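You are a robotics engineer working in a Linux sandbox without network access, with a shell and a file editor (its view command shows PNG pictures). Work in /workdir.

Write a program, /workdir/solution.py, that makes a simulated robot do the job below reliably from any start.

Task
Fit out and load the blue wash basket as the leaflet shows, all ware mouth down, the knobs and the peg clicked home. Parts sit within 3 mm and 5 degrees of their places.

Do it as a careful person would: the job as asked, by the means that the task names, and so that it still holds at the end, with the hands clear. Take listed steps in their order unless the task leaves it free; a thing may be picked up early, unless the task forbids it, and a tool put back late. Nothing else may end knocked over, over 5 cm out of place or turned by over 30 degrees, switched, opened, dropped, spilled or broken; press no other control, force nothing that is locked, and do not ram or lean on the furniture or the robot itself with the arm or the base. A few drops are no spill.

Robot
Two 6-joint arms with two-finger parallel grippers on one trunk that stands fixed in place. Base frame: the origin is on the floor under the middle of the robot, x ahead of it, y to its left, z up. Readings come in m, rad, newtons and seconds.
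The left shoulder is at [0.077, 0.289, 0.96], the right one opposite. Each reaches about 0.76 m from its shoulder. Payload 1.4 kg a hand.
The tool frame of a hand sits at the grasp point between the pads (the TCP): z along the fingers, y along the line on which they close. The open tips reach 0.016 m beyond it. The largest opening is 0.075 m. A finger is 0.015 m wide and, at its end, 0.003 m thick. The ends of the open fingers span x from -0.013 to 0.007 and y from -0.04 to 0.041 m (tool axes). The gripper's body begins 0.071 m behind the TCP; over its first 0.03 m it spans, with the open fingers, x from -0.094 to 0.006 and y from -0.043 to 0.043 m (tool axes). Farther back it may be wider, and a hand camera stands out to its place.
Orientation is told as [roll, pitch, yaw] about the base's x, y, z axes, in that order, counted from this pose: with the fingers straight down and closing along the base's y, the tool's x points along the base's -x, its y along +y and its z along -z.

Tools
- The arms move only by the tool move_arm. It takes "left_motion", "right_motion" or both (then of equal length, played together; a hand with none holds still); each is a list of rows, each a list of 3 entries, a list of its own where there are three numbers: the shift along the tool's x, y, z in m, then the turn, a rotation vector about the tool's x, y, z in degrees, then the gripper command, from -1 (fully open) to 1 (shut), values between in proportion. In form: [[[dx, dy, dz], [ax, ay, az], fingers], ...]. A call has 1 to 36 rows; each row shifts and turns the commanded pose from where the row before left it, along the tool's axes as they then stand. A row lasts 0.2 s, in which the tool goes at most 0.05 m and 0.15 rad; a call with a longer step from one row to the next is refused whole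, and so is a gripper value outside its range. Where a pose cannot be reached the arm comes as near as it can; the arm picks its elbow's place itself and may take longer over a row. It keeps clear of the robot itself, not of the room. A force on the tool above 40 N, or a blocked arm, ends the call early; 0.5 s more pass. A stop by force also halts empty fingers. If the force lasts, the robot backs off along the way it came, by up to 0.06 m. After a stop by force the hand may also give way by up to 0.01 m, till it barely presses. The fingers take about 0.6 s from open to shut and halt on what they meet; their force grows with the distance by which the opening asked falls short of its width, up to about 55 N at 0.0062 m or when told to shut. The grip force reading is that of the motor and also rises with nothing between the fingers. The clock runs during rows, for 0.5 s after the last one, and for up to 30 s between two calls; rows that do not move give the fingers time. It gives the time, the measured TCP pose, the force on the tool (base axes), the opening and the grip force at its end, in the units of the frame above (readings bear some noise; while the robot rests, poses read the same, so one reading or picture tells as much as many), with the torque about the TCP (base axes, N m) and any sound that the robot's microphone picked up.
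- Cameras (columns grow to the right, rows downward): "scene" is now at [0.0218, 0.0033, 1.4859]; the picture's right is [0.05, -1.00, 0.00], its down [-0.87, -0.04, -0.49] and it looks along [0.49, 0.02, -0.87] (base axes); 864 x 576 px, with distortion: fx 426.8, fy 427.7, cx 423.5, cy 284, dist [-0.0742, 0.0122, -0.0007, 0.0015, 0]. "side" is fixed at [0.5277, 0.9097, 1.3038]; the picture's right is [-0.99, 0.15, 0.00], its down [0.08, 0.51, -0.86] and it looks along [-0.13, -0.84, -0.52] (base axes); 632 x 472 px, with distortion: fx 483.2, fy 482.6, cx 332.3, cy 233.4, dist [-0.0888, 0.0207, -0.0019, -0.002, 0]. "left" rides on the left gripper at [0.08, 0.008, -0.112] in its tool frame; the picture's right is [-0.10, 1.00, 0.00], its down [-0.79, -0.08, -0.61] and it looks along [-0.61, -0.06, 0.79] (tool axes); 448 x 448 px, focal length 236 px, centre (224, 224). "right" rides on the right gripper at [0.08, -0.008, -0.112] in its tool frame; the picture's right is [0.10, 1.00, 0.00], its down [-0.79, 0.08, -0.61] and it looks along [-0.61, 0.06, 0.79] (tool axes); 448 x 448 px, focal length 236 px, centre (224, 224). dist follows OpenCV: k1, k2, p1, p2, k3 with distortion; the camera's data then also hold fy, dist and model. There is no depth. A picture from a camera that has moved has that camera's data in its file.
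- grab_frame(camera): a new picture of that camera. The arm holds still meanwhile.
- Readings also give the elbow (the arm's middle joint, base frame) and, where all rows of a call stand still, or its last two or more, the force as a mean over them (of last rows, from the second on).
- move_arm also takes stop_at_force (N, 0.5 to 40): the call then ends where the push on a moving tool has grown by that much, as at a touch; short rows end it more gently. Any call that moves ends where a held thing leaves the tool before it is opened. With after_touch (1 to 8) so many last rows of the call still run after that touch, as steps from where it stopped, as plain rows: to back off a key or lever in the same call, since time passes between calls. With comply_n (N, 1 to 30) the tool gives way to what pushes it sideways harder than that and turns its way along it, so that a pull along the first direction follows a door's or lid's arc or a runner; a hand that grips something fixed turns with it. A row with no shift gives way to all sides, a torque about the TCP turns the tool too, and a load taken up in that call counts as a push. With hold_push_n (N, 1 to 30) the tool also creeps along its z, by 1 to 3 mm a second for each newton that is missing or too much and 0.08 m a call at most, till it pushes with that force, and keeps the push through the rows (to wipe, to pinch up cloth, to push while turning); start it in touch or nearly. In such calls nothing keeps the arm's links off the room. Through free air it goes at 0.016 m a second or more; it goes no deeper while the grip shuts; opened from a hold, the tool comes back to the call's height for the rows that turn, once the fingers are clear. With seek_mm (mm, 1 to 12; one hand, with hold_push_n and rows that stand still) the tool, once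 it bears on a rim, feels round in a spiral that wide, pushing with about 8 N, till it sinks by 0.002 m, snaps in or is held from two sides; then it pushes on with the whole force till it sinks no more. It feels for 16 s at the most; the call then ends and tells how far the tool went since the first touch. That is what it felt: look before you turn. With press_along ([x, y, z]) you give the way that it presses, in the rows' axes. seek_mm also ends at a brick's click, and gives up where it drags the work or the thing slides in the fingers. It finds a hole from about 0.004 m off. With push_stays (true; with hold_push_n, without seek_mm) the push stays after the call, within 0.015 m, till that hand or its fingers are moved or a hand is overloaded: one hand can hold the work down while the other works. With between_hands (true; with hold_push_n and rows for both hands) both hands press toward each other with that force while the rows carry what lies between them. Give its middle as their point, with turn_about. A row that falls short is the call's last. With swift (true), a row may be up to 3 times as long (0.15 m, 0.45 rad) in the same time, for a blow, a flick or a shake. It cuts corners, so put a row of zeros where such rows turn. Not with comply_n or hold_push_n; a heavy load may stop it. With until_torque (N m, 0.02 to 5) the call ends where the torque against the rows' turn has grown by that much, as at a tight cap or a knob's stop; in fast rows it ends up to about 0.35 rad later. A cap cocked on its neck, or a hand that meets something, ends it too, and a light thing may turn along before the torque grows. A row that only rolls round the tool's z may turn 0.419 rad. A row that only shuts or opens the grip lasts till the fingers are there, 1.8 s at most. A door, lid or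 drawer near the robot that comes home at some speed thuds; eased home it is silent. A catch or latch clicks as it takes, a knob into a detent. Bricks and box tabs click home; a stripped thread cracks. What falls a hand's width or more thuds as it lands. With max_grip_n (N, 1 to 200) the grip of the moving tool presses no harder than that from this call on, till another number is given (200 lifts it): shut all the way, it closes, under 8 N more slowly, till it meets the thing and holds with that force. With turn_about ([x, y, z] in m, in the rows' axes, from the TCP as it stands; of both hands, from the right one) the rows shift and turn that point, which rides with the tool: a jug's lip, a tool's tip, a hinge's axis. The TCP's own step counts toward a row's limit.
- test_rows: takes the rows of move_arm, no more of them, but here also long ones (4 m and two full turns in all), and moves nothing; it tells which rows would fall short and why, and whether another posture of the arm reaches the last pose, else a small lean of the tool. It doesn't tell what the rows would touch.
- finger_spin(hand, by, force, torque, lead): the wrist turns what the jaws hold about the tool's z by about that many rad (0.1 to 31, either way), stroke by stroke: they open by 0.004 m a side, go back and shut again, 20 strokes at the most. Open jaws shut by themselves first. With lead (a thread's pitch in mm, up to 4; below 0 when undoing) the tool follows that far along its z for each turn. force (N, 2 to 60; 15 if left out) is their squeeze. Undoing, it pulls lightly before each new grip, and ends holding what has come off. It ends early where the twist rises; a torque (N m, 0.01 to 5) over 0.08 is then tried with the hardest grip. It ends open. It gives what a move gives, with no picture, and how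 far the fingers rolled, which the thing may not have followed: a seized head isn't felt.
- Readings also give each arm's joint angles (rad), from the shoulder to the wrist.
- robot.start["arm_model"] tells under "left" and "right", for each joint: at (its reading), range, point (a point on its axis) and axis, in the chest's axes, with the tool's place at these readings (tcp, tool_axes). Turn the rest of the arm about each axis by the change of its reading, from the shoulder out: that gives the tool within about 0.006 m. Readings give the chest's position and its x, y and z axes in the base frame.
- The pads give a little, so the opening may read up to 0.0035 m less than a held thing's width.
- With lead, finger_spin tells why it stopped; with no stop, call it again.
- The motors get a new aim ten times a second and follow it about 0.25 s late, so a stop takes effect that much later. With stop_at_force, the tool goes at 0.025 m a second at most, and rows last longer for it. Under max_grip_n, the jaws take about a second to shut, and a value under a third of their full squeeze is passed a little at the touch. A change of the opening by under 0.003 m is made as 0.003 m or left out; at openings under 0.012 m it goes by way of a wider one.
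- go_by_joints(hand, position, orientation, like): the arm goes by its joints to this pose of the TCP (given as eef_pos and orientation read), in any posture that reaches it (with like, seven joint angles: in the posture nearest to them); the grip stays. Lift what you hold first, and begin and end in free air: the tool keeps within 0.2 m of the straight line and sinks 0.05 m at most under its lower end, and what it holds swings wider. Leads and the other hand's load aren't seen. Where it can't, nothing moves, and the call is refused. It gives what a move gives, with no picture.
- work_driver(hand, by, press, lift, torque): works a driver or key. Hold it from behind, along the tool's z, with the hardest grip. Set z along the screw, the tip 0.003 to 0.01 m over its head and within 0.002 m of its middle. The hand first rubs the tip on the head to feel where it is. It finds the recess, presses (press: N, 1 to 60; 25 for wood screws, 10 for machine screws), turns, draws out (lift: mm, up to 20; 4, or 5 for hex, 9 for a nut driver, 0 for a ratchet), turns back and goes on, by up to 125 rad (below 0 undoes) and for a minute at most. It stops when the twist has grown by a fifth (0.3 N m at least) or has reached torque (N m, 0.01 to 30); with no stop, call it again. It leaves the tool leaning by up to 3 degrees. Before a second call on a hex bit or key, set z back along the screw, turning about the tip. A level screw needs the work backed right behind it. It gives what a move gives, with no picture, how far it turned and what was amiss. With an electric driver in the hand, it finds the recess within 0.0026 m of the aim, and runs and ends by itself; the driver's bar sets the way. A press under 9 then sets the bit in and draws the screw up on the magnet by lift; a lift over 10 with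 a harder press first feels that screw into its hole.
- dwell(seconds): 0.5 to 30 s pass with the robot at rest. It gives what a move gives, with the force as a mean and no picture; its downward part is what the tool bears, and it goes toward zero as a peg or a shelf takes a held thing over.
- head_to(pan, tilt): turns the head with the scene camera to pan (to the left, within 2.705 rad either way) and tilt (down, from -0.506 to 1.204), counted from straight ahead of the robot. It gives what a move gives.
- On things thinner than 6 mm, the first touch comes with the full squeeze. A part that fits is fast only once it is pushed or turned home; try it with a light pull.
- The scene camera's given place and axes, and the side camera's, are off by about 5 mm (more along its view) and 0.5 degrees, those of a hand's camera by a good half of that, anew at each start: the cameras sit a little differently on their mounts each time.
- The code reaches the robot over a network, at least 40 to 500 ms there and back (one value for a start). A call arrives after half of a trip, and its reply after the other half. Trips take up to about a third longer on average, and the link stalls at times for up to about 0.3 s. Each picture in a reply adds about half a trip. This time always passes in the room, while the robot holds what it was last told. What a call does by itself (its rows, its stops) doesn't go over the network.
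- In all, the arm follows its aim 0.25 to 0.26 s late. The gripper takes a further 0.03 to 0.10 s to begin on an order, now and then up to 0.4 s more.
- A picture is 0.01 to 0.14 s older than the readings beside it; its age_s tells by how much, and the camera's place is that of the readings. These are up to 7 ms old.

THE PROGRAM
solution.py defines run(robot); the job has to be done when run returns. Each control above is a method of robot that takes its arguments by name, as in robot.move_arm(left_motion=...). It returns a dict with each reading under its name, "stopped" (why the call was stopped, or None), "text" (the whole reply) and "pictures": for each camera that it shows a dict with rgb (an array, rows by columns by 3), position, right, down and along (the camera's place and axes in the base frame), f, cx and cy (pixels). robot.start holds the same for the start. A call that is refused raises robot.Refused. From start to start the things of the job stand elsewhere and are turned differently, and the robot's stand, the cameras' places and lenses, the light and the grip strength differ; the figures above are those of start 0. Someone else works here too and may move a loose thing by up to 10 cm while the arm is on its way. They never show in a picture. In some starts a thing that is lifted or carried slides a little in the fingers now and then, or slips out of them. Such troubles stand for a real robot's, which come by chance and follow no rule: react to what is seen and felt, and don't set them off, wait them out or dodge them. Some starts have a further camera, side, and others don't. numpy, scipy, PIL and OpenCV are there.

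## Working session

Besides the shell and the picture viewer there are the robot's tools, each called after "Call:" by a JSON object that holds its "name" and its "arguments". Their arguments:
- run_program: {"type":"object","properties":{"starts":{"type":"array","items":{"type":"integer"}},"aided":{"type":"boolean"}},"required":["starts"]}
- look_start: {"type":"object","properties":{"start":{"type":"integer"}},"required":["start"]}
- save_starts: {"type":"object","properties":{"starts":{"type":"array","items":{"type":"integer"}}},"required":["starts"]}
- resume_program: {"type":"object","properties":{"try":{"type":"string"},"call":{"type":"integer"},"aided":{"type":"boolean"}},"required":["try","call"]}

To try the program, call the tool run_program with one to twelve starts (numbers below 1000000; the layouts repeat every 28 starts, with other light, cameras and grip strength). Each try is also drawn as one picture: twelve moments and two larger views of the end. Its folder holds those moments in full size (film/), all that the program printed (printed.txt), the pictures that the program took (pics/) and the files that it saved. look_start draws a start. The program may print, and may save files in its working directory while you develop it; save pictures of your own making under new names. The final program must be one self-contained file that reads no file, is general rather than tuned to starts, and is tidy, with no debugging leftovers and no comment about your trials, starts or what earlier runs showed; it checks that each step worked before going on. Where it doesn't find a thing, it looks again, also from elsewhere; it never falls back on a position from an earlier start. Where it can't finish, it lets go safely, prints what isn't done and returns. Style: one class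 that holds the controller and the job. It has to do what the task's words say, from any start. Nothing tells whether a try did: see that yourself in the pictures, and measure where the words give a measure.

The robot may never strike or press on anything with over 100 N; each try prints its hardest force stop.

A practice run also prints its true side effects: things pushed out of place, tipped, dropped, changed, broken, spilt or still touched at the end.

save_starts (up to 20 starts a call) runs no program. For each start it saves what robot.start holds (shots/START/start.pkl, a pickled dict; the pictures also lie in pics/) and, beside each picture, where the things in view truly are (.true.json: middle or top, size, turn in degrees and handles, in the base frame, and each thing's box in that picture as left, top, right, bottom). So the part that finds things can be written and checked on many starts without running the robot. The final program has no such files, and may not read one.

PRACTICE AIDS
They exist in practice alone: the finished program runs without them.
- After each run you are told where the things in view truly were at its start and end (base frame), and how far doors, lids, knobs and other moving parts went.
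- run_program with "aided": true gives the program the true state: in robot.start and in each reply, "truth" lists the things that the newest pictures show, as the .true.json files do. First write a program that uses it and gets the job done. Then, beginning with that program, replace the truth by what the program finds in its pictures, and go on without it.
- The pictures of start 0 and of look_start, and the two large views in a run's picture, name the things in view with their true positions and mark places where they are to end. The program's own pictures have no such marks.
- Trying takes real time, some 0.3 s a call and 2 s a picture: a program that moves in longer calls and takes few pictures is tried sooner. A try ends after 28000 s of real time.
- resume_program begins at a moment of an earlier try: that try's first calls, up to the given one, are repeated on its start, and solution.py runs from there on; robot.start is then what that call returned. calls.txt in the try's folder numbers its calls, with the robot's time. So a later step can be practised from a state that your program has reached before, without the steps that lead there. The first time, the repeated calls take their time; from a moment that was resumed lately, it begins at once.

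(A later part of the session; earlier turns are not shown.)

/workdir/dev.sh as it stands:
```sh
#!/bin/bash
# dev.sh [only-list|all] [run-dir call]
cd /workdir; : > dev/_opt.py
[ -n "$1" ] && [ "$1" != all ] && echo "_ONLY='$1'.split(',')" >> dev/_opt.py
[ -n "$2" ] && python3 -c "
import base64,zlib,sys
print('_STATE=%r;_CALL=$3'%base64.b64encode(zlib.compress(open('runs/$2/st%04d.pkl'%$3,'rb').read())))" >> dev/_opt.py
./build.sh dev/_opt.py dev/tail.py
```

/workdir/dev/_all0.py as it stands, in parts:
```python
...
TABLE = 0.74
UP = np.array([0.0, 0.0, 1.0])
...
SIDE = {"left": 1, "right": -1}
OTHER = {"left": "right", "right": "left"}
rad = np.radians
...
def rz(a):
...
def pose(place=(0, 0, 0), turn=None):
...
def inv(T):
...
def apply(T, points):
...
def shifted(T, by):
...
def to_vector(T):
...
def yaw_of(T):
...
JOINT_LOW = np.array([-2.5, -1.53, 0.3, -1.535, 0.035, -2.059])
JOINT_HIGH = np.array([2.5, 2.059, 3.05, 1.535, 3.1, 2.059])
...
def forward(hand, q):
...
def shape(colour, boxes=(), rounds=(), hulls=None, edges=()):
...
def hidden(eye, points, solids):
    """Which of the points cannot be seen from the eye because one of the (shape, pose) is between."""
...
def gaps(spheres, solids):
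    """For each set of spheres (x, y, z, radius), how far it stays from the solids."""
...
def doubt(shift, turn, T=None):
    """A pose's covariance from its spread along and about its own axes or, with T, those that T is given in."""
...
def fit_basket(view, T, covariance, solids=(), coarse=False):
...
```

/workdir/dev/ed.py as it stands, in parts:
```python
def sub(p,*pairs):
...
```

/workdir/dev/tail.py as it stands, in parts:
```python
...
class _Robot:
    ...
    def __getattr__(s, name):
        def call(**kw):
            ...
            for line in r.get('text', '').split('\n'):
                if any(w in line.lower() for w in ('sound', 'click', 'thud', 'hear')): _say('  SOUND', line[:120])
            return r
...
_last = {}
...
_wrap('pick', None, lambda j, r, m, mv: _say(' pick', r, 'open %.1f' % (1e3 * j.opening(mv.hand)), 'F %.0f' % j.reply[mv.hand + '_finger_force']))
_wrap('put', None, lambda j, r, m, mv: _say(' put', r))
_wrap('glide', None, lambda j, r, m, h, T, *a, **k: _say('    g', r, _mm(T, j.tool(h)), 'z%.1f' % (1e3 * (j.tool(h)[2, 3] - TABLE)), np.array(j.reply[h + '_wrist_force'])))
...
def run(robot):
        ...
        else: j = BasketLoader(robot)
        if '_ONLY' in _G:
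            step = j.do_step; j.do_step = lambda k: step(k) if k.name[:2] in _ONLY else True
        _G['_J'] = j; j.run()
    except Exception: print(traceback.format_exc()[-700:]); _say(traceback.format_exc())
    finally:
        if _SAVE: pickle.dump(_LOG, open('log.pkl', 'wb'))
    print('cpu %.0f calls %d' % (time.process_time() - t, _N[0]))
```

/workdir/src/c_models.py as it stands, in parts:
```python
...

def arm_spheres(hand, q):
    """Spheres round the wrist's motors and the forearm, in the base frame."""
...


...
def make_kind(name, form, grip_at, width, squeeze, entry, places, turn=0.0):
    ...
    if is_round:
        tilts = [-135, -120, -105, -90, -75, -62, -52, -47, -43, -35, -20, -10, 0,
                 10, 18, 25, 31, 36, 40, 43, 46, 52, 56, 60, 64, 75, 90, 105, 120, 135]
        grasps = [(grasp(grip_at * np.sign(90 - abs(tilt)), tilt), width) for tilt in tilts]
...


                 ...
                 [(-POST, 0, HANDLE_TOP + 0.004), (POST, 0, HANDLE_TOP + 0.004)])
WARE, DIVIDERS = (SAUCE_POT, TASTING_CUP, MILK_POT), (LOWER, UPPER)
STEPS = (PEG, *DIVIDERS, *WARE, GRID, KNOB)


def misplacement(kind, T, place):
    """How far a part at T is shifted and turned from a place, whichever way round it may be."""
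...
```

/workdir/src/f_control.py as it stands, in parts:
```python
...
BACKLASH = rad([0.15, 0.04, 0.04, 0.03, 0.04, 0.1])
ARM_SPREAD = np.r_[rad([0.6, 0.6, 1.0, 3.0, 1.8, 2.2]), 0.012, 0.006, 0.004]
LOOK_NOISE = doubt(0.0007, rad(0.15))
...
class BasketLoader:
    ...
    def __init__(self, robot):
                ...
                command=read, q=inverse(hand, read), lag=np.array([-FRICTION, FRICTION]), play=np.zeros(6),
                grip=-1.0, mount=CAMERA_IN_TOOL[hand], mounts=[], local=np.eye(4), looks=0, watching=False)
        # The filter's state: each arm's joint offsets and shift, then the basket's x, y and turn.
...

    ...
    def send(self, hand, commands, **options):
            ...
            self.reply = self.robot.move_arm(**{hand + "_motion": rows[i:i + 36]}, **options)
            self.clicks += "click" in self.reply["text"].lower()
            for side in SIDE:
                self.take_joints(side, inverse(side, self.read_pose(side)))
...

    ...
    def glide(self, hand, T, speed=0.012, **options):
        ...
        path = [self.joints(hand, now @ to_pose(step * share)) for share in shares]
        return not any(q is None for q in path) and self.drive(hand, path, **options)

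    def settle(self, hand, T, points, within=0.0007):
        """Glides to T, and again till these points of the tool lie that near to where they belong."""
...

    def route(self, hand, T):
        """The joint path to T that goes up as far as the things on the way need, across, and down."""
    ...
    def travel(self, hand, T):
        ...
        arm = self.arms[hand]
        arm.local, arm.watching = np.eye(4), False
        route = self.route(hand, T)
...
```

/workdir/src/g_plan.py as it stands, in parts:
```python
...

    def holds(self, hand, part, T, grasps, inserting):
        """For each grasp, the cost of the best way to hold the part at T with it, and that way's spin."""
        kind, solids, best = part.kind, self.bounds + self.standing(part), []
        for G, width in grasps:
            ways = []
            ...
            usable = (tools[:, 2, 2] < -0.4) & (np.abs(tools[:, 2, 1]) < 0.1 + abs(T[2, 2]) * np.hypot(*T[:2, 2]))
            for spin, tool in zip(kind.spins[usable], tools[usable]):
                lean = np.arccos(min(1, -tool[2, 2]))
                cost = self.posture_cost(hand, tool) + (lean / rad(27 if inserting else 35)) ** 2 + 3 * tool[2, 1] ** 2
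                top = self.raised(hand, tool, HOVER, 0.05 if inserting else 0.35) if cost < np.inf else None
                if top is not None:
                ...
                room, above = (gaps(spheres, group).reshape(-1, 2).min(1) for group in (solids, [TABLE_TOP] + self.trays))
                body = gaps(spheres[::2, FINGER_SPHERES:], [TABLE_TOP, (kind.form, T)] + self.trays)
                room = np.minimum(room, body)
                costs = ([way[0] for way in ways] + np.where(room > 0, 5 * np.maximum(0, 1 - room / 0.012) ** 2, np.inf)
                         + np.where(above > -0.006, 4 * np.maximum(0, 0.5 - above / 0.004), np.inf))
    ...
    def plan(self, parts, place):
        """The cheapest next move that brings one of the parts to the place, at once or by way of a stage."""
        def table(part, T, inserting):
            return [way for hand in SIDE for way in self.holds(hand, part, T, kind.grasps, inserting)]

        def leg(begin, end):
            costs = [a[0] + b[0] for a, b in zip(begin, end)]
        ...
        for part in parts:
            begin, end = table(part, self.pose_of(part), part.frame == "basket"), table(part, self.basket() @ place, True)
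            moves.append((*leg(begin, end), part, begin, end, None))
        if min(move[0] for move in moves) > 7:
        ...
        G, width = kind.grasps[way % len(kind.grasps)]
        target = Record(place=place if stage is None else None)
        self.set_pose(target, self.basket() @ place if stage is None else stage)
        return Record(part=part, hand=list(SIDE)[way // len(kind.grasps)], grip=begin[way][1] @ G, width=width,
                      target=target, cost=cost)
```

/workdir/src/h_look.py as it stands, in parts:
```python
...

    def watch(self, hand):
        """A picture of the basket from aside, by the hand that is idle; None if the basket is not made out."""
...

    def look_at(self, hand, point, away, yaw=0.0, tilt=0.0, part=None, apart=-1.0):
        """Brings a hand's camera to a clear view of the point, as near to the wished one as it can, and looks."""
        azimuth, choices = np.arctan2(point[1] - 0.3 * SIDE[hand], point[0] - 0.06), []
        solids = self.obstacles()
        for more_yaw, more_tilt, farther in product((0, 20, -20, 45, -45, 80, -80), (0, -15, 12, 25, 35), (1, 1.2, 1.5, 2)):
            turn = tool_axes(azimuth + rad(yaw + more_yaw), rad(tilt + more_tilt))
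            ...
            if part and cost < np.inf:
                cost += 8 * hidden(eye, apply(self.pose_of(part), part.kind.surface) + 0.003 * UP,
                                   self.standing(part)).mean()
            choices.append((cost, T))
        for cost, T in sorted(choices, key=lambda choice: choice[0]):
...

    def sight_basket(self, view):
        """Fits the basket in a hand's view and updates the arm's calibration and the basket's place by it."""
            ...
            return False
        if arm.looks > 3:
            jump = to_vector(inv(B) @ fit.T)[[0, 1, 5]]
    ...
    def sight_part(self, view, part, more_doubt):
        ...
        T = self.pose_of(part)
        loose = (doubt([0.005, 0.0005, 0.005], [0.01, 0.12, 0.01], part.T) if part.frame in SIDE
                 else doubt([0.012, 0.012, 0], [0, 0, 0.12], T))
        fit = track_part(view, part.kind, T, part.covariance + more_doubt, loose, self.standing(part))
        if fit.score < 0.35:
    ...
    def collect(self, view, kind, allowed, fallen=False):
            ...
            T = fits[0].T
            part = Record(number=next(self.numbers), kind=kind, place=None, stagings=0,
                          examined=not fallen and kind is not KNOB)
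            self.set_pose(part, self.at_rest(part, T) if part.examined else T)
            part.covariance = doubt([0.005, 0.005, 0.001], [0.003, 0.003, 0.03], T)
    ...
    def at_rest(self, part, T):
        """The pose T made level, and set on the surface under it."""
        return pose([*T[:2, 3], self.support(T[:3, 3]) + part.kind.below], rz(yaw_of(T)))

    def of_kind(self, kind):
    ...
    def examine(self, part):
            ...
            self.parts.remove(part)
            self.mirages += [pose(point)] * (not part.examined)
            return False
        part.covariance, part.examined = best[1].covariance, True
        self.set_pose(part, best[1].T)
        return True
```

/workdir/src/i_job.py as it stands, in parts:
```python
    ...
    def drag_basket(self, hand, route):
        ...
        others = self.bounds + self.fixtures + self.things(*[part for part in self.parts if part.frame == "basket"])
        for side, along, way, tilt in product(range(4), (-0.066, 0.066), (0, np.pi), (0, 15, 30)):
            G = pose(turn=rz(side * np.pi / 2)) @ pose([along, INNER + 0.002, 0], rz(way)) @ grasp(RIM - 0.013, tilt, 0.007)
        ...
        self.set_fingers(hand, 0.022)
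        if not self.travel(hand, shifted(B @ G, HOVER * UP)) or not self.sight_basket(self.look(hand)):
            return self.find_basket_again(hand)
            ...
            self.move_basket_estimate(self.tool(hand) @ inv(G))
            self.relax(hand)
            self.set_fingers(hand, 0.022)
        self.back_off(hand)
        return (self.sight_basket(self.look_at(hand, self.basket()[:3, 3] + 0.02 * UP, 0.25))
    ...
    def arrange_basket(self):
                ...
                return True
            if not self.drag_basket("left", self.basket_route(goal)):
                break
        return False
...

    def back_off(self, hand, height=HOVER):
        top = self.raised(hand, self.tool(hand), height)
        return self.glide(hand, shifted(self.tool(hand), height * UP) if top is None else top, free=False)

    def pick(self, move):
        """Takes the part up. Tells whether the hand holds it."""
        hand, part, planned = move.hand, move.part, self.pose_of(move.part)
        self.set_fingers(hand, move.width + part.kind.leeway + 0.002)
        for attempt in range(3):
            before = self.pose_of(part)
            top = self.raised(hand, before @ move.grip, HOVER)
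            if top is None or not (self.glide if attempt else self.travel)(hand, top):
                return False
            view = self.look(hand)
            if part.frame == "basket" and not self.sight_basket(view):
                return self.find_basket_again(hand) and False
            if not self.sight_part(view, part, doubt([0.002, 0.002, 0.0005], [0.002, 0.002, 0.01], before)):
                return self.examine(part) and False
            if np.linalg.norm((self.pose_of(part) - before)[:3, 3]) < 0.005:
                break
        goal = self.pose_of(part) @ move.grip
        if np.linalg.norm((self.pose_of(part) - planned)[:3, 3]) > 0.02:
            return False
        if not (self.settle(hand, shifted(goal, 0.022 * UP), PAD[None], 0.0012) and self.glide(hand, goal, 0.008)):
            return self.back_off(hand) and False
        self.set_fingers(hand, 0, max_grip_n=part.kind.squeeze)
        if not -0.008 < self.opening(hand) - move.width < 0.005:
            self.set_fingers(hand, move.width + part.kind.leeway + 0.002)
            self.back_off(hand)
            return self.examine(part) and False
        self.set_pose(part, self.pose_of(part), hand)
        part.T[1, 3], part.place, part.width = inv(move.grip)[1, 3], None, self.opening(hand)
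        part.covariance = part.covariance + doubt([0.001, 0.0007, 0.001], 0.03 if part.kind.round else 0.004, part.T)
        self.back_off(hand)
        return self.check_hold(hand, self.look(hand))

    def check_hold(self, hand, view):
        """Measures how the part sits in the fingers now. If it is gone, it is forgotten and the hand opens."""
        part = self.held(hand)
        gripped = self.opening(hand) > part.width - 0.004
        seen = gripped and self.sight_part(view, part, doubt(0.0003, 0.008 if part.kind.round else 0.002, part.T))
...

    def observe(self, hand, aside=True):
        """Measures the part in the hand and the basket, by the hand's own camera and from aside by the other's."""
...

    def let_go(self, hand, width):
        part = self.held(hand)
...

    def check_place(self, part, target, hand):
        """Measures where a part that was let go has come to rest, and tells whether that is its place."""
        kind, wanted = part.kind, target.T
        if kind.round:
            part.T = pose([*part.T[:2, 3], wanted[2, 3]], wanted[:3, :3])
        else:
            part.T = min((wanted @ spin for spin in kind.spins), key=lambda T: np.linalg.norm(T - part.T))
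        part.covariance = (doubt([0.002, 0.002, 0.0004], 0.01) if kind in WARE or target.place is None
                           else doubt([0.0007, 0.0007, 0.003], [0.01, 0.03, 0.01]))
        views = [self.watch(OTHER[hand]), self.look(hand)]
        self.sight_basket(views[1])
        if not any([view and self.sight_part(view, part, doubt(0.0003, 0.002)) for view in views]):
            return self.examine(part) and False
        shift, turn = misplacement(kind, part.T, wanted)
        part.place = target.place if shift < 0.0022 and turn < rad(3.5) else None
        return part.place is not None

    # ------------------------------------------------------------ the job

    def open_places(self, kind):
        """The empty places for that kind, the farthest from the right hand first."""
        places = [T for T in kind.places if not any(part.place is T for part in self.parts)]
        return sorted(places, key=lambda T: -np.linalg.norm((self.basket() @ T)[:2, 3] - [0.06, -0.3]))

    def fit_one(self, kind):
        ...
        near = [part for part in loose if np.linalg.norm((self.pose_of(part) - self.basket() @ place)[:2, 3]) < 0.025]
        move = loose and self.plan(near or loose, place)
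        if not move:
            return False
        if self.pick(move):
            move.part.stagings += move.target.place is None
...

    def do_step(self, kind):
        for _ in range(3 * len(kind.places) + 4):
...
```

View /workdir/v/a.png

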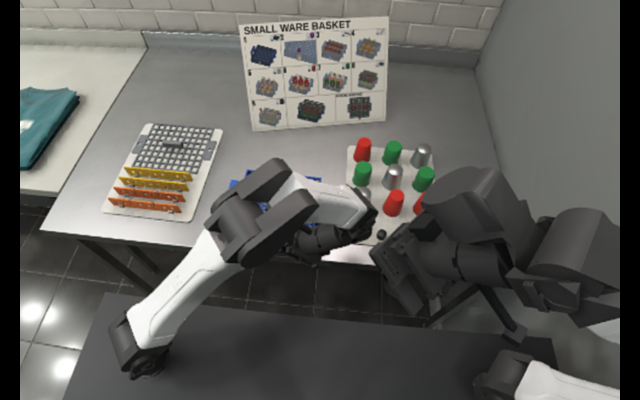

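```bash
cd /workdir && cat dev/ed.py && python3 - <<'E'
import sys; sys.path.insert(0,'dev')
from ed import sub
sub('../dev/tail.py', """        if '_ONLY' in _G:
            step = j.do_step; j.do_step = lambda k: step(k) if k.name[:2] in _ONLY else True
""", """        step = j.do_step
        def do_step(k):
            if '_ONLY' in _G and k.name[:2] not in _ONLY: return True
            r = step(k); _say('STEP', k.name, r)
            return r or not any(j.held(h) for h in SIDE)
        j.do_step = do_step
""", "('sound', 'click', 'thud', 'hear')", "('heard',)")
sub('c_models.py', '''def arm_spheres(hand, q):''', '''def hand_shape(opening):
    """Boxes that stand for the hand where it blocks a view."""
    fingers = [(back, 0.0055, *sorted((s * opening / 2, s * (opening / 2 + thickness))), z0, z1) for s in (1, -1)
               for z0, z1, back, thickness in ((-0.003, 0.014, -0.012, 0.004), (-0.03, -0.003, -0.034, 0.01),
                                               (-0.071, -0.03, -0.062, 0.022))]
    return shape("dark", fingers + [(-0.094, 0.006, -0.043, 0.043, -0.22, -0.071), (0, 0.105, -0.026, 0.026, -0.145, -0.11)])


def arm_spheres(hand, q):''',
'''[-135, -120, -105, -90, -75, -62, -52, -47, -43, -35, -20, -10, 0,
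                 10, 18, 25, 31, 36, 40, 43, 46, 52, 56, 60, 64, 75, 90, 105, 120, 135]''',
'''[-135, -120, -105, -90, -75, -60, -48, -35, -20, -10, 0,
                 10, 18, 25, 31, 36, 40, 43, 46, 52, 56, 60, 64, 75, 90, 105, 120, 135]''',
'''WARE, DIVIDERS = (SAUCE_POT, TASTING_CUP, MILK_POT), (LOWER, UPPER)
''','''WARE, DIVIDERS, PUSH_FITS = (SAUCE_POT, TASTING_CUP, MILK_POT), (LOWER, UPPER), (PEG, KNOB)
''',
'''def misplacement(''','''# Ways to take hold of the basket, by a wall or by the end of a handle, each with the opening that it needs.
BASKET_GRASPS = [(pose(turn=rz(side * np.pi / 2)) @ pose([along * s, out, 0], rz(way)) @ grasp(height, tilt, 0.007), opening)
                 for sides, along, out, height, opening in ((range(4), 0.066, INNER + 0.002, RIM - 0.013, 0.021),
                                                            ((1, 3), 0.034, POST, HANDLE_TOP - 0.01, 0.033))
                 for side, s, way, tilt in product(sides, (1, -1), (0, np.pi), (0, 15, 30))]


def misplacement(''')

sub('f_control.py',
'''ARM_SPREAD =''','''STIFFNESS = np.array([80, 80, 80, 11, 10, 10])
ARM_SPREAD =''',
'''looks=0, watching=False)''','''looks=0, watching=None)''',
'''            self.clicks += "click" in self.reply["text"].lower()
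''','''            heard = self.reply["text"].lower().partition("heard")[2]
            self.clicks += "snap" in heard or "click" in heard
''',
'''        return not any(q is None for q in path) and self.drive(hand, path, **options)
''','''        if any(q is None for q in path) or np.minimum(path[-1] - JOINT_LOW, JOINT_HIGH - path[-1]).min() < 0:
            return False
        return self.drive(hand, path, **options)
''',
('''    def settle(self''','''    def route(self'''),'''    def settle(self, hand, T, points, within):
        """Glides to T, and again till these points of the tool lie that near to where they belong."""
        for _ in range(4):
            if not self.glide(hand, T):
                return False
            off = np.linalg.norm((apply(self.tool(hand), points) - apply(T, points))[:, :2], axis=1).max()
            if off < within:
                break
        return off < within + 0.004

    def push(self, hand, T, point, forces):
        """Keeps the tool at T and bears straight down on a point of it, with each of the forces for a row."""
        q = self.joints(hand, T)
        if q is None:
            return False
        heights = np.array([apply(forward(hand, q + 1e-4 * e), point)[2] for e in np.eye(7, 6)])
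        lever = (heights[6] - heights[:6]) / 1e-4
        return self.drive(hand, [q + force * lever / STIFFNESS for force in forces], free=False)

''',
'''arm.local, arm.watching = np.eye(4), False''','''arm.local, arm.watching = np.eye(4), None''')

sub('g_plan.py',
'''    def holds(self, hand, part, T, grasps, inserting):
        """For each grasp, the cost of the best way to hold the part at T with it, and that way's spin."""
        kind, solids, best = part.kind, self.bounds + self.standing(part), []
''','''    def holds(self, hand, part, T, grasps, straight, seating=False):
        """For each grasp, the cost of the best way to hold the part at T with it, and that way's spin.

        The hand has to come straight from above, or may slant. For seating, its camera has to see the part's side.
        """
        kind, solids, best = part.kind, self.bounds + self.standing(part), []
''',
'''            for spin, tool in zip(kind.spins[usable], tools[usable]):
''','''            usable &= tools[:, 2, 0] < (0.24 if seating else 1)
            for spin, tool in zip(kind.spins[usable], tools[usable]):
''',
'''rad(27 if inserting else 35)''','''rad(27 if straight else 35)''',
'''0.05 if inserting else 0.35''','''0.05 if straight else 0.35''',
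'''                body = gaps(spheres[::2, FINGER_SPHERES:], [TABLE_TOP, (kind.form, T)] + self.trays)
                room = np.minimum(room, body)
''','''                body = gaps(spheres[::2, FINGER_SPHERES:], [TABLE_TOP, (kind.form, T)] + self.trays + solids)
                room = np.minimum(room, body - 0.003)
''',
('''        def table(part, T, inserting):''','''        def leg('''),'''        def table(part, T, straight, seating=False):
            return [way for hand in SIDE for way in self.holds(hand, part, T, kind.grasps, straight, seating)]

''',
'''            begin, end = table(part, self.pose_of(part), part.frame == "basket"), table(part, self.basket() @ place, True)
''','''            begin = [(cost + 3 * part.tried.count(way), spin)
                     for way, (cost, spin) in enumerate(table(part, self.pose_of(part), part.frame == "basket"))]
            end = table(part, self.basket() @ place, True, True)
''',
('''        target = Record(place=place if stage''',None) if False else '''        target = Record(place=place if stage is None else None)
        self.set_pose(target, self.basket() @ place if stage is None else stage)
        return Record(part=part, hand=list(SIDE)[way // len(kind.grasps)], grip=begin[way][1] @ G, width=width,
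                      target=target, cost=cost)
''','''        return Record(part=part, hand=list(SIDE)[way // len(kind.grasps)], grip=begin[way][1] @ G, width=width, way=way,
                      target=Record(frame="basket", T=place, place=place) if stage is None else self.stage_at(stage), cost=cost)

    def stage_at(self, T):
        stage = Record(place=None)
        self.set_pose(stage, T)
        return stage
''')

sub('h_look.py',
('''    def watch(self''','''    def look_at('''),'''    def watch(self, hand, part):
        """A picture of a part at the basket from aside, by the hand that is idle; None if the basket is not made out."""
        arm, point = self.arms[hand], self.pose_of(part)[:3, 3]
        if arm.watching is not None and np.linalg.norm(point - arm.watching) < 0.06:
            view = self.look(hand)
        else:
            self.set_fingers(hand, FULL_OPENING)
            aim = 0.6 * point + 0.4 * self.basket()[:3, 3]
            view = self.look_at(hand, aim, 0.26 if part.kind.round else 0.32, 0, 30, part, apart=0.07)
            arm.watching = point
        fit = self.match_basket(view)
        if fit is None:
            arm.watching = None
            return None
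        view.T = self.basket() @ inv(fit.T) @ view.T
        return view

''',
'''        solids = self.obstacles()
        for more_yaw''','''        solids, other = self.obstacles(), OTHER[hand]
        screens = self.standing(part) + [(hand_shape(self.opening(other)), self.tool(other))]
        for more_yaw''',
'''                cost += 8 * hidden(eye, apply(self.pose_of(part), part.kind.surface) + 0.003 * UP,
                                   self.standing(part)).mean()
''','''                cost += 8 * hidden(eye, apply(self.pose_of(part), part.kind.surface) + 0.003 * UP, screens).mean()
''',
('''    def sight_basket(self''','''        if arm.looks > 3:'''),'''    def match_basket(self, view):
        """The basket's fit in a hand's view, or None."""
        B, solids = self.basket(), self.things()
        fit = fit_basket(view, B, doubt(0.004, 0.012), solids)
        if self.arms[view.hand].looks < 2 or fit.score < 0.45 or fit.rim < 0.35:
            other = fit_basket(view, B, doubt(0.02, 0.08), solids, coarse=True)
            fit = other if other.score + other.rim > fit.score + fit.rim + 0.05 else fit
        return fit if fit.score + fit.rim > 0.55 and fit.rim > 0.2 and fit.count > 30 else None

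    def sight_basket(self, view):
        """Fits the basket in a hand's view and updates the arm's calibration and the basket's place by it."""
        hand, B, fit = view.hand, self.basket(), self.match_basket(view)
        arm = self.arms[hand]
        if fit is None:
            return False
''',
'''        loose = (doubt([0.005, 0.0005, 0.005], [0.01, 0.12, 0.01], part.T) if part.frame in SIDE
                 else doubt([0.012, 0.012, 0], [0, 0, 0.12], T))
''','''        if part.frame in SIDE:
            loose = doubt([0.005, 0.0005, 0.005], [0.01, 0.12, 0.01], part.T)
        elif part.frame == "basket" and part.kind in DIVIDERS:
            loose = doubt([0, 0.004, 0.006], [0.05, 0.08, 0.05])
        else:
            loose = doubt([0.012, 0.012, 0], [0, 0, 0.12], T)
''',
'''place=None, stagings=0,
                          examined=not fallen and kind is not KNOB)
''','''place=None, stagings=0, tried=[], clicked=False,
                          examined=not fallen and kind is not KNOB)
''',
'''        return pose([*T[:2, 3], self.support(T[:3, 3]) + part.kind.below], rz(yaw_of(T)))
''','''        ground = TABLE + TRAY_TOP if part.kind is PEG else self.support(T[:3, 3])
        return pose([*T[:2, 3], ground + part.kind.below], rz(yaw_of(T)))
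''',
'''        part.covariance, part.examined = best[1].covariance, True
        self.set_pose(part, best[1].T)
        return True
''','''        T, part.covariance, part.examined = best[1].T, best[1].covariance, True
        if T[2, 2] > 0.98 and abs(self.at_rest(part, T)[2, 3] - T[2, 3]) < 0.005:
            T = self.at_rest(part, T)
            part.covariance = doubt([0.002, 0.002, 0.0005], [0.008, 0.008, 0.02])
        self.set_pose(part, T)
        return True
''')

sub('i_job.py',
('''        for side, along, way, tilt in product(''','''        if not self.travel(hand, shifted(B @ G'''),'''        for G, opening in BASKET_GRASPS:
            if self.raised(hand, B @ G, HOVER, 0) is None or self.posture_cost(hand, B @ G) > 3:
                continue
            costs = np.array([self.posture_cost(hand, T @ G) for T in route])
            costs[gaps(self.spheres(hand, [T @ G for T in route], opening), others) < 0.01] = np.inf
            n = np.argmax(np.r_[costs, np.inf] > 3)
            if n and gaps(self.spheres(hand, [B @ G], opening), self.obstacles())[0] > 0.003:
                choices.append((n - 0.3 * costs[:n].mean() + 1.5 * G[2, 0] - 20 * G[2, 3], n, G, opening))
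        if not choices:
            return False
        _, n, G, opening = max(choices, key=lambda choice: choice[0])
        self.set_fingers(hand, opening)
''',
'''            self.relax(hand)
            self.set_fingers(hand, 0.022)
''','''            self.relax(hand)
            self.set_fingers(hand, opening)
''',
'''            if not self.drag_basket("left", self.basket_route(goal)):
''','''            if not any(self.drag_basket(hand, self.basket_route(goal)) for hand in SIDE if self.arms[hand].looks):
''',
('''    def back_off(self''','''    def check_hold('''),'''    def back_off(self, hand, height=HOVER):
        top = self.raised(hand, self.tool(hand), height)
        if top is None or not self.glide(hand, top, free=False):
            self.send(hand, [shifted(self.read_pose(hand), height * share * UP) for share in (0.3, 0.6, 1, 1)])

    def approach(self, move):
        """Brings the open hand over the part and measures it from there. Tells whether it lies as planned."""
        hand, part, planned = move.hand, move.part, self.pose_of(move.part)
        for attempt in range(3):
            before = self.pose_of(part)
            top = self.raised(hand, before @ move.grip, HOVER)
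            if top is None or not (self.glide if attempt else self.travel)(hand, top):
                return False
            view = self.look(hand)
            if part.frame == "basket" and not self.sight_basket(view):
                self.find_basket_again(hand)
                return False
            if not self.sight_part(view, part, doubt([0.002, 0.002, 0.0005], [0.002, 0.002, 0.01], before)):
                part.examined = False
                return False
            if np.linalg.norm((self.pose_of(part) - before)[:3, 3]) < 0.005:
                break
        return np.linalg.norm((self.pose_of(part) - planned)[:3, 3]) < 0.02

    def pick(self, move):
        """Takes the part up. Tells whether the hand holds it."""
        hand, part, opening = move.hand, move.part, move.width + move.part.kind.leeway + 0.002
        self.set_fingers(hand, opening)
        if not self.approach(move):
            return False
        move.origin = self.pose_of(part)
        goal = move.origin @ move.grip
        reached = self.settle(hand, shifted(goal, 0.022 * UP), PAD[None], 0.0012) and self.glide(hand, goal, 0.008)
        if reached:
            self.set_fingers(hand, 0, max_grip_n=part.kind.squeeze)
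        if not (reached and -0.008 < self.opening(hand) - move.width < 0.005):
            self.set_fingers(hand, opening)
            self.back_off(hand)
            part.examined = False
            return False
        self.set_pose(part, move.origin, hand)
        part.T[1, 3], part.place, part.clicked, part.width = inv(move.grip)[1, 3], None, False, self.opening(hand)
        part.covariance = part.covariance + doubt([0.001, 0.0007, 0.001], 0.03 if part.kind.round else 0.004, part.T)
        self.back_off(hand)
        return self.check_hold(hand, self.look(hand))

''',
('''    def observe(self''','''    def let_go('''),'''    def observe(self, move, aside=True):
        """Measures the part in the hand and the basket, by the hand's own camera and from aside by the other's."""
        hand, part = move.hand, move.part
        view = self.look(hand)
        if not self.check_hold(hand, view):
            return False
        if move.target.frame == "table":
            return True
        if not self.sight_basket(view):
            return False
        second = aside and self.watch(OTHER[hand], part)
        if second and self.sight_part(second, part, doubt([0.0012, 0.0003, 0.0015], [0.003, 0.02, 0.003], part.T)):
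            self.sight_part(view, part, doubt(0.0003, 0.002))
        return True

    def goal(self, move, height, aside=(0, 0)):
        """The tool's pose that holds the part so high above its target."""
        return shifted(self.pose_of(move.target) @ move.spin @ inv(move.part.T), [*aside, height])

    def offsets(self, move):
        """How far the feet of the held part are from where they are to rest."""
        feet = move.part.kind.feet
        return apply(self.pose_of(move.part), feet) - apply(self.pose_of(move.target) @ move.spin, feet)

    def line_up(self, move, height, within, aside=(0, 0)):
        return self.settle(move.hand, self.goal(move, height, aside), apply(move.part.T, move.part.kind.feet), within)

    def carry(self, move, height):
        """Brings the held part over its target, and again if it or the basket is then seen to have shifted."""
        hand, part, target = move.hand, move.part, move.target
        for _ in range(3):
            cost, move.spin = self.holds(hand, part, self.pose_of(target), [(inv(part.T), move.width)], True)[0]
            if cost == np.inf or not self.travel(hand, self.goal(move, height)):
                return False
            before = self.goal(move, height)
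            if self.observe(move):
                change = to_vector(inv(before) @ self.goal(move, height))
                if np.linalg.norm(change[:3]) < 0.012 and np.linalg.norm(change[3:]) < rad(5):
                    return True
            elif not (self.held(hand) and self.find_basket_again(hand)):
                return False
        return False

    def lower_ware(self, move):
        """Lets a cup down into its cell and sets it on the middle of it."""
        hand, entry = move.hand, move.part.kind.entry
        if not (self.line_up(move, entry + 0.004, 0.002) and self.glide(hand, self.goal(move, 0.009), 0.008, free=False)
                and self.observe(move) and self.offsets(move)[0, 2] < 0.02):
            return False
        for _ in range(4):
            self.line_up(move, 0.005, 0.0012)
            self.glide(hand, self.goal(move, -0.001), 0.004, free=False)
            if np.linalg.norm(self.offsets(move)[0, :2]) < 0.0011:
                break
        return True

    def thread(self, move):
        """Feels the part into its guides, into its socket or onto its studs, and takes it home."""
        hand, kind = move.hand, move.part.kind
        for attempt, aside in enumerate(POKES):
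            if attempt % 3 == 0 and not (self.line_up(move, kind.entry + 0.007, 0.0015) and self.observe(move)):
                return False
            if not (self.line_up(move, kind.entry + 0.004, 0.0008, aside)
                    and self.glide(hand, self.goal(move, kind.entry - 0.01, aside), 0.004, free=False)
                    and self.observe(move)):
                return False
            if self.offsets(move)[:, 2].max() < kind.entry - 0.004 and self.take_home(move):
                return True
            self.glide(hand, self.goal(move, kind.entry + 0.009, aside), free=False)
        return False

    def take_home(self, move):
        """Lets a threaded part down to its seat; a peg or knob is pushed till it clicks."""
        hand, part, clicks = move.hand, move.part, self.clicks
        if part.kind not in PUSH_FITS:
            self.glide(hand, self.goal(move, -0.006), 0.006, free=False)
            return self.offsets(move)[:, 2].max() < 0.008
        seat, force = shifted(self.tool(hand), -self.offsets(move)[0, 2] * UP), 0
        for most in (22, 29, 36):
            pushed = self.push(hand, seat, part.T[:3, 3], np.linspace(force, most, 7)[1:])
            part.clicked, force = self.clicks > clicks, most
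            if part.clicked or not pushed or self.reply[hand + "_wrist_force"][2] > 32:
                break
        self.push(hand, self.tool(hand), part.T[:3, 3], [force / 2, 3])
        if part.clicked:
            return True
        return (self.observe(move) and self.offsets(move)[0, 2] < part.kind.entry - 0.006
                and np.linalg.norm(self.offsets(move)[0, :2]) < 0.003)

    def put(self, move):
        """Carries the held part to its target, seats it there and lets go."""
        kind = move.part.kind
        if not self.carry(move, 0.016 + (kind.entry if move.target.frame == "basket" else 0.008)):
            return False
        if kind in WARE and move.target.frame == "basket":
            seated = self.lower_ware(move)
        elif move.target.place is not None:
            seated = self.thread(move)
        else:
            seated = self.line_up(move, 0.012, 0.002) and self.glide(move.hand, self.goal(move, -0.002), 0.005, free=False)
        if seated:
            self.let_go(move.hand, move.width)
        elif self.held(move.hand):
            self.back_off(move.hand)
        return seated

    def set_aside(self, move):
        """Sets the held part down at a free place, or where it was taken from, when it cannot go to its target."""
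        hand, part = move.hand, move.part
        places = [(self.holds(hand, part, T, [(inv(part.T), move.width)], True)[0][0], T)
                  for T in self.stages(part) + [move.origin]]
        for _, T in sorted(places, key=lambda place: place[0])[:3]:
            move.target = self.stage_at(T)
            if not self.held(hand) or self.put(move):
                break
        part.examined = False

''',
('''    def check_place(self''','''    # ------------------------------------------------------------ the job'''),'''    def check_place(self, part, target, hand):
        """Measures where a part that was let go has come to rest, and tells whether that is its place."""
        kind, wanted, view = part.kind, target.T, self.look(hand)
        if kind.round:
            part.T = pose([*part.T[:2, 3], wanted[2, 3]], wanted[:3, :3])
        else:
            part.T = min((wanted @ spin for spin in kind.spins), key=lambda T: np.linalg.norm(T - part.T))
        if kind in WARE or target.place is None:
            part.covariance = doubt([0.002, 0.002, 0.0004], 0.01)
        else:
            part.covariance = doubt([0.0002 if kind in DIVIDERS else 0.0007, 0.0007, 0.003], [0.01, 0.03, 0.01])
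        views = [view]
        if target.frame == "basket":
            views = [view] * self.sight_basket(view) + [self.watch(OTHER[hand], part)]
        if not any([view and self.sight_part(view, part, doubt([0.0001, 0.0003, 0.0003], 0.002)) for view in views[::-1]]):
            part.examined = part.clicked
            part.T = wanted if part.clicked else part.T
        shift, turn = misplacement(kind, part.T, wanted)
        allowed = 0.006 if part.clicked else 0.0015 if kind in PUSH_FITS else 0.0022
        part.place = target.place if part.examined and shift < allowed and (part.clicked or turn < rad(3.5)) else None
        return part.place is not None

''',
('''        if self.pick(move):''','''    def do_step('''),'''        move.part.tried.append(move.way)
        if self.pick(move):
            move.part.stagings += move.target.place is None
            if self.put(move):
                self.check_place(move.part, move.target, move.hand)
            elif self.held(move.hand):
                self.set_aside(move)
        return not self.held(move.hand)

''',
'''        move = loose and self.plan(near or loose, place)
''','''        move = loose and self.plan(near or loose, place)
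        if loose and not move and self.arrange_basket():
            move = self.plan(near or loose, place)
''')
sub('../dev/tail.py', '''_wrap('put', None''','''_wrap('watch', None, lambda j, r, m, h, p: (_say('   W', h[0], r is not None, '%.2f %.2f n%d' % (_last['fit_basket'].score, _last['fit_basket'].rim, _last['fit_basket'].count))))
_wrap('push', None, lambda j, r, m, h, T, p, f: _say('    g push %.0f' % f[-1], r, _mm(T, j.tool(h)), 'z%.1f' % (1e3 * (j.tool(h)[2, 3] - TABLE)), np.array(j.reply[h + '_wrist_force'])))
_wrap('observe', None, lambda j, r, m, mv, *a: _say('   O', r, (j.offsets(mv) * 1e3).round(1).tolist()))
_wrap('set_aside', None, lambda j, r, m, mv: _say(' set_aside', j.held(mv.hand) is None))
_wrap('put', None''')
E
grep -n "holds(\|table(" src/*.py dev/p1.py dev/p3.py; ./dev.sh all; cat dev/p3.py
```

```text
def sub(p,*pairs):
    p='/workdir/src/'+p; s=open(p).read()
    for a,b in zip(pairs[::2],pairs[1::2]):
        if isinstance(a,tuple):
            i=s.index(a[0]); k=s.index(a[1],i) if a[1] else len(s); s=s[:i]+b+s[k:]
        else:
            assert a in s,(p,a); s=s.replace(a,b)
    open(p,'w').write(s)
src/g_plan.py:38:    def holds(self, hand, part, T, grasps, straight, seating=False):
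src/g_plan.py:94:        def table(part, T, straight, seating=False):
src/g_plan.py:95:            return [way for hand in SIDE for way in self.holds(hand, part, T, kind.grasps, straight, seating)]
src/g_plan.py:104:                     for way, (cost, spin) in enumerate(table(part, self.pose_of(part), part.frame == "basket"))]
src/g_plan.py:105:            end = table(part, self.basket() @ place, True, True)
src/g_plan.py:110:                middle = table(part, T, True)
src/h_look.py:127:    def on_table(self, points):
src/i_job.py:165:            cost, move.spin = self.holds(hand, part, self.pose_of(target), [(inv(part.T), move.width)], True)[0]
src/i_job.py:243:        places = [(self.holds(hand, part, T, [(inv(part.T), move.width)], True)[0][0], T)
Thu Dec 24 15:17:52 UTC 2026
from p1 import *
for s in map(int,sys.argv[1:]):
  for seed in (0,1):
    t=time.time(); j=world(s,np.random.default_rng(s+100*seed)); goal=pose(j.basket_spot([-np.pi/2],np.array([.25,0,TABLE])),rz(-np.pi/2)); j.state[18:]=[*goal[:2,3],yaw_of(goal)]
    k=PEG; p=j.of_kind(k)[0]; out=[s,(p.T[:2,3]-j.trays[0][1][:2,3]).round(3),round(np.degrees(np.arctan2(p.T[1,2],p.T[0,2])))]
    for i in range(4):
            if not j.open_places(k): break
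            m=j.plan([p],j.open_places(k)[0])
            if m is None: out.append('FAIL'); break
            tilt=np.degrees(np.arctan2(np.hypot(*m.grip[:2,2]),-m.grip[2,2]))*np.sign(-m.grip[2,0]); T=j.pose_of(m.target)
            out.append('%s%d:%.0f%s'%(m.hand[0],round(tilt),m.cost,'' if m.target.place is not None else '>%s %d'%((T[:2,3]-j.trays[0][1][:2,3]).round(3),np.degrees(np.arctan2(T[1,2],T[0,2])))))
            j.set_pose(m.part,j.pose_of(m.target)); m.part.place=m.target.place; m.part.stagings+=m.target.place is None
    print(*out,'t%.0f'%(time.time()-t),flush=True)
```

```bash
cd /workdir && python3 - <<'E'
import sys; sys.path.insert(0,'dev')
from ed import sub
sub('h_look.py','[pose(point)] * (not part.examined)','[pose(point)] * (not part.tried)')
E
sed -i 's/stagings=0/stagings=0,tried=[],clicked=False/' dev/p1.py; ./dev.sh all; sed -n 1,22p dev/p1.py; cd dev; export OMP_NUM_THREADS=1; (python3 p3.py 0 2 3 4 5 7 9 > /tmp/a.txt & python3 p3.py 10 11 13 14 17 23 27 > /tmp/b.txt; wait; cat /tmp/a.txt /tmp/b.txt)
```

```text
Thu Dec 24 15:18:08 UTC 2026
from lib import *
import json
class Fake:
    start=pickle.load(open('shots/0/start.pkl','rb'))
NAME={'grid':'hold-down grid','knob':'lock knob'}
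def world(s,rng):
    th={}
    for f in glob.glob(f'shots/{s}/pics/*.true.json'):
        for t in json.load(open(f))['things']: th[(t['name'],tuple(t['centre']))]=t
    th=list(th.values()); j=BasketLoader(Fake); b=truths(th,'wash basket')[0]@pose([0,.01,0]); j.state[18:]=[*b[:2,3],yaw_of(b)]
    def add(k,T):
        p=Record(number=next(j.numbers),kind=k,covariance=doubt(.002,.01),place=None,examined=True,stagings=0,tried=[],clicked=False); j.set_pose(p,T); j.parts.append(p)
    for k in STEPS:
        for T in truths(th,NAME.get(k.name,k.name)): add(k,T)
    j.place_trays(); W=j.trays[0][1]
    for k,n in ((PEG,1),(KNOB,1)):
        while 1:
            p=apply(W,[rng.uniform(-.225,-.13),rng.uniform(-.11,.06),0]); p[2]=j.support(p)+.01
            if distance(p[None]+[0,0,.005],j.things()+j.fixtures)[0]>.021 and distance(p[None],j.trays)[0]>.0095: break
        add(k,pose(p,rz(rng.uniform(0,6.28))@ry(np.pi/2) if k is PEG else None))
    return j
if __name__=='__main__':Traceback (most recent call last):
  File "/workdir/dev/p3.py", line 1, in <module>
    from p1 import *
  File "/workdir/dev/p1.py", line 3, in <module>
    class Fake:
        start=pickle.load(open('shots/0/start.pkl','rb'))
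  File "/workdir/dev/p1.py", line 4, in Fake
    start=pickle.load(open('shots/0/start.pkl','rb'))
                      ~~~~^^^^^^^^^^^^^^^^^^^^^^^^^^
FileNotFoundError: [Errno 2] No such file or directory: 'shots/0/start.pkl'
Traceback (most recent call last):
  File "/workdir/dev/p3.py", line 1, in <module>
    from p1 import *
  File "/workdir/dev/p1.py", line 3, in <module>
    class Fake:
  File "/workdir/dev/p1.py", line 4, in Fake
    start=pickle.load(open('shots/0/start.pkl','rb'))
                      ~~~~^^^^^^^^^^^^^^^^^^^^^^^^^^
FileNotFoundError: [Errno 2] No such file or directory: 'shots/0/start.pkl'
```

```bash
cd /workdir; export OMP_NUM_THREADS=1; (python3 dev/p3.py 0 2 3 4 5 7 9 > /tmp/a.txt & python3 dev/p3.py 10 11 13 14 17 23 27 > /tmp/b.txt; wait; cat /tmp/a.txt /tmp/b.txt)
```

```text
0 [-0.221 -0.107] -67 r64:11 t16
0 [-0.146 -0.009] 104 r60:9 t15
2 [-0.168  0.014] 68 r90:12>[-0.145 -0.03 ] 119 r52:9 t26
2 [-0.21 -0.01] -64 r64:14 t13
3 [-0.217 -0.07 ] -72 r56:12 t10
3 [-0.195 -0.072] 65 r60:12 t11
4 [-0.135 -0.023] -9 r0:17>[-0.145  0.05 ] 150 r64:11 t35
4 [-0.145  0.008] 78 r90:13>[-0.145 -0.03 ] 119 r60:9 t34
5 [-0.149  0.027] -175 r0:13>[-0.145 -0.03 ] 119 r56:9 t28
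5 [-0.164  0.059] 35 r105:19>[-0.165  0.21 ] 29 l64:12 t27
7 [-0.167  0.039] -81 r-90:13>[-0.144 -0.033] 119 r60:9 t30
7 [-0.163 -0.033] -179 r-90:15>[-0.146  0.046] 150 r64:11 t32
9 [-0.142 -0.061] -143 r-90:18>[-0.165  0.25 ] -149 l60:12 t28
9 [-0.173  0.033] -90 r-90:17>[-0.165  0.25 ] -149 l60:12 t29
10 [-0.134 -0.075] -62 r-90:18>[-0.145 -0.03 ] -90 r60:12 t34
10 [-0.137 -0.023] -104 r64:11 t19
11 [-0.213 -0.02 ] -144 r-90:14>[-0.144  0.033] 90 r60:9 t30
11 [-0.212 -0.076] -178 r-90:18>[-0.178  0.294] -149 l56:13 t30
13 [-0.143  0.035] -68 l105:15>[0.015 0.41 ] 59 l64:10 t38
13 [-0.218 -0.084] 52 r64:15 t20
14 [-0.148 -0.043] -107 r64:13 t9
14 [-0.183  0.016] -141 r0:18>[-0.174  0.317] -59 r60:12 t20
17 [-0.172 -0.047] 77 r90:17>[-0.105  0.21 ] 59 l60:12 t32
17 [-0.168 -0.049] -175 r0:17>[-0.205  0.45 ] 0 l56:8 t38
23 [-0.159 -0.001] 46 r90:16>[-0.145  0.03 ] 90 r64:13 t22
23 [-0.208  0.028] -28 r90:22>[-0.125  0.27 ] 119 r64:12 t23
27 [-0.213 -0.055] -25 r90:18>[-0.165  0.23 ] 150 r56:12 t27
27 [-0.219 -0.074] 108 r64:11 t12
```

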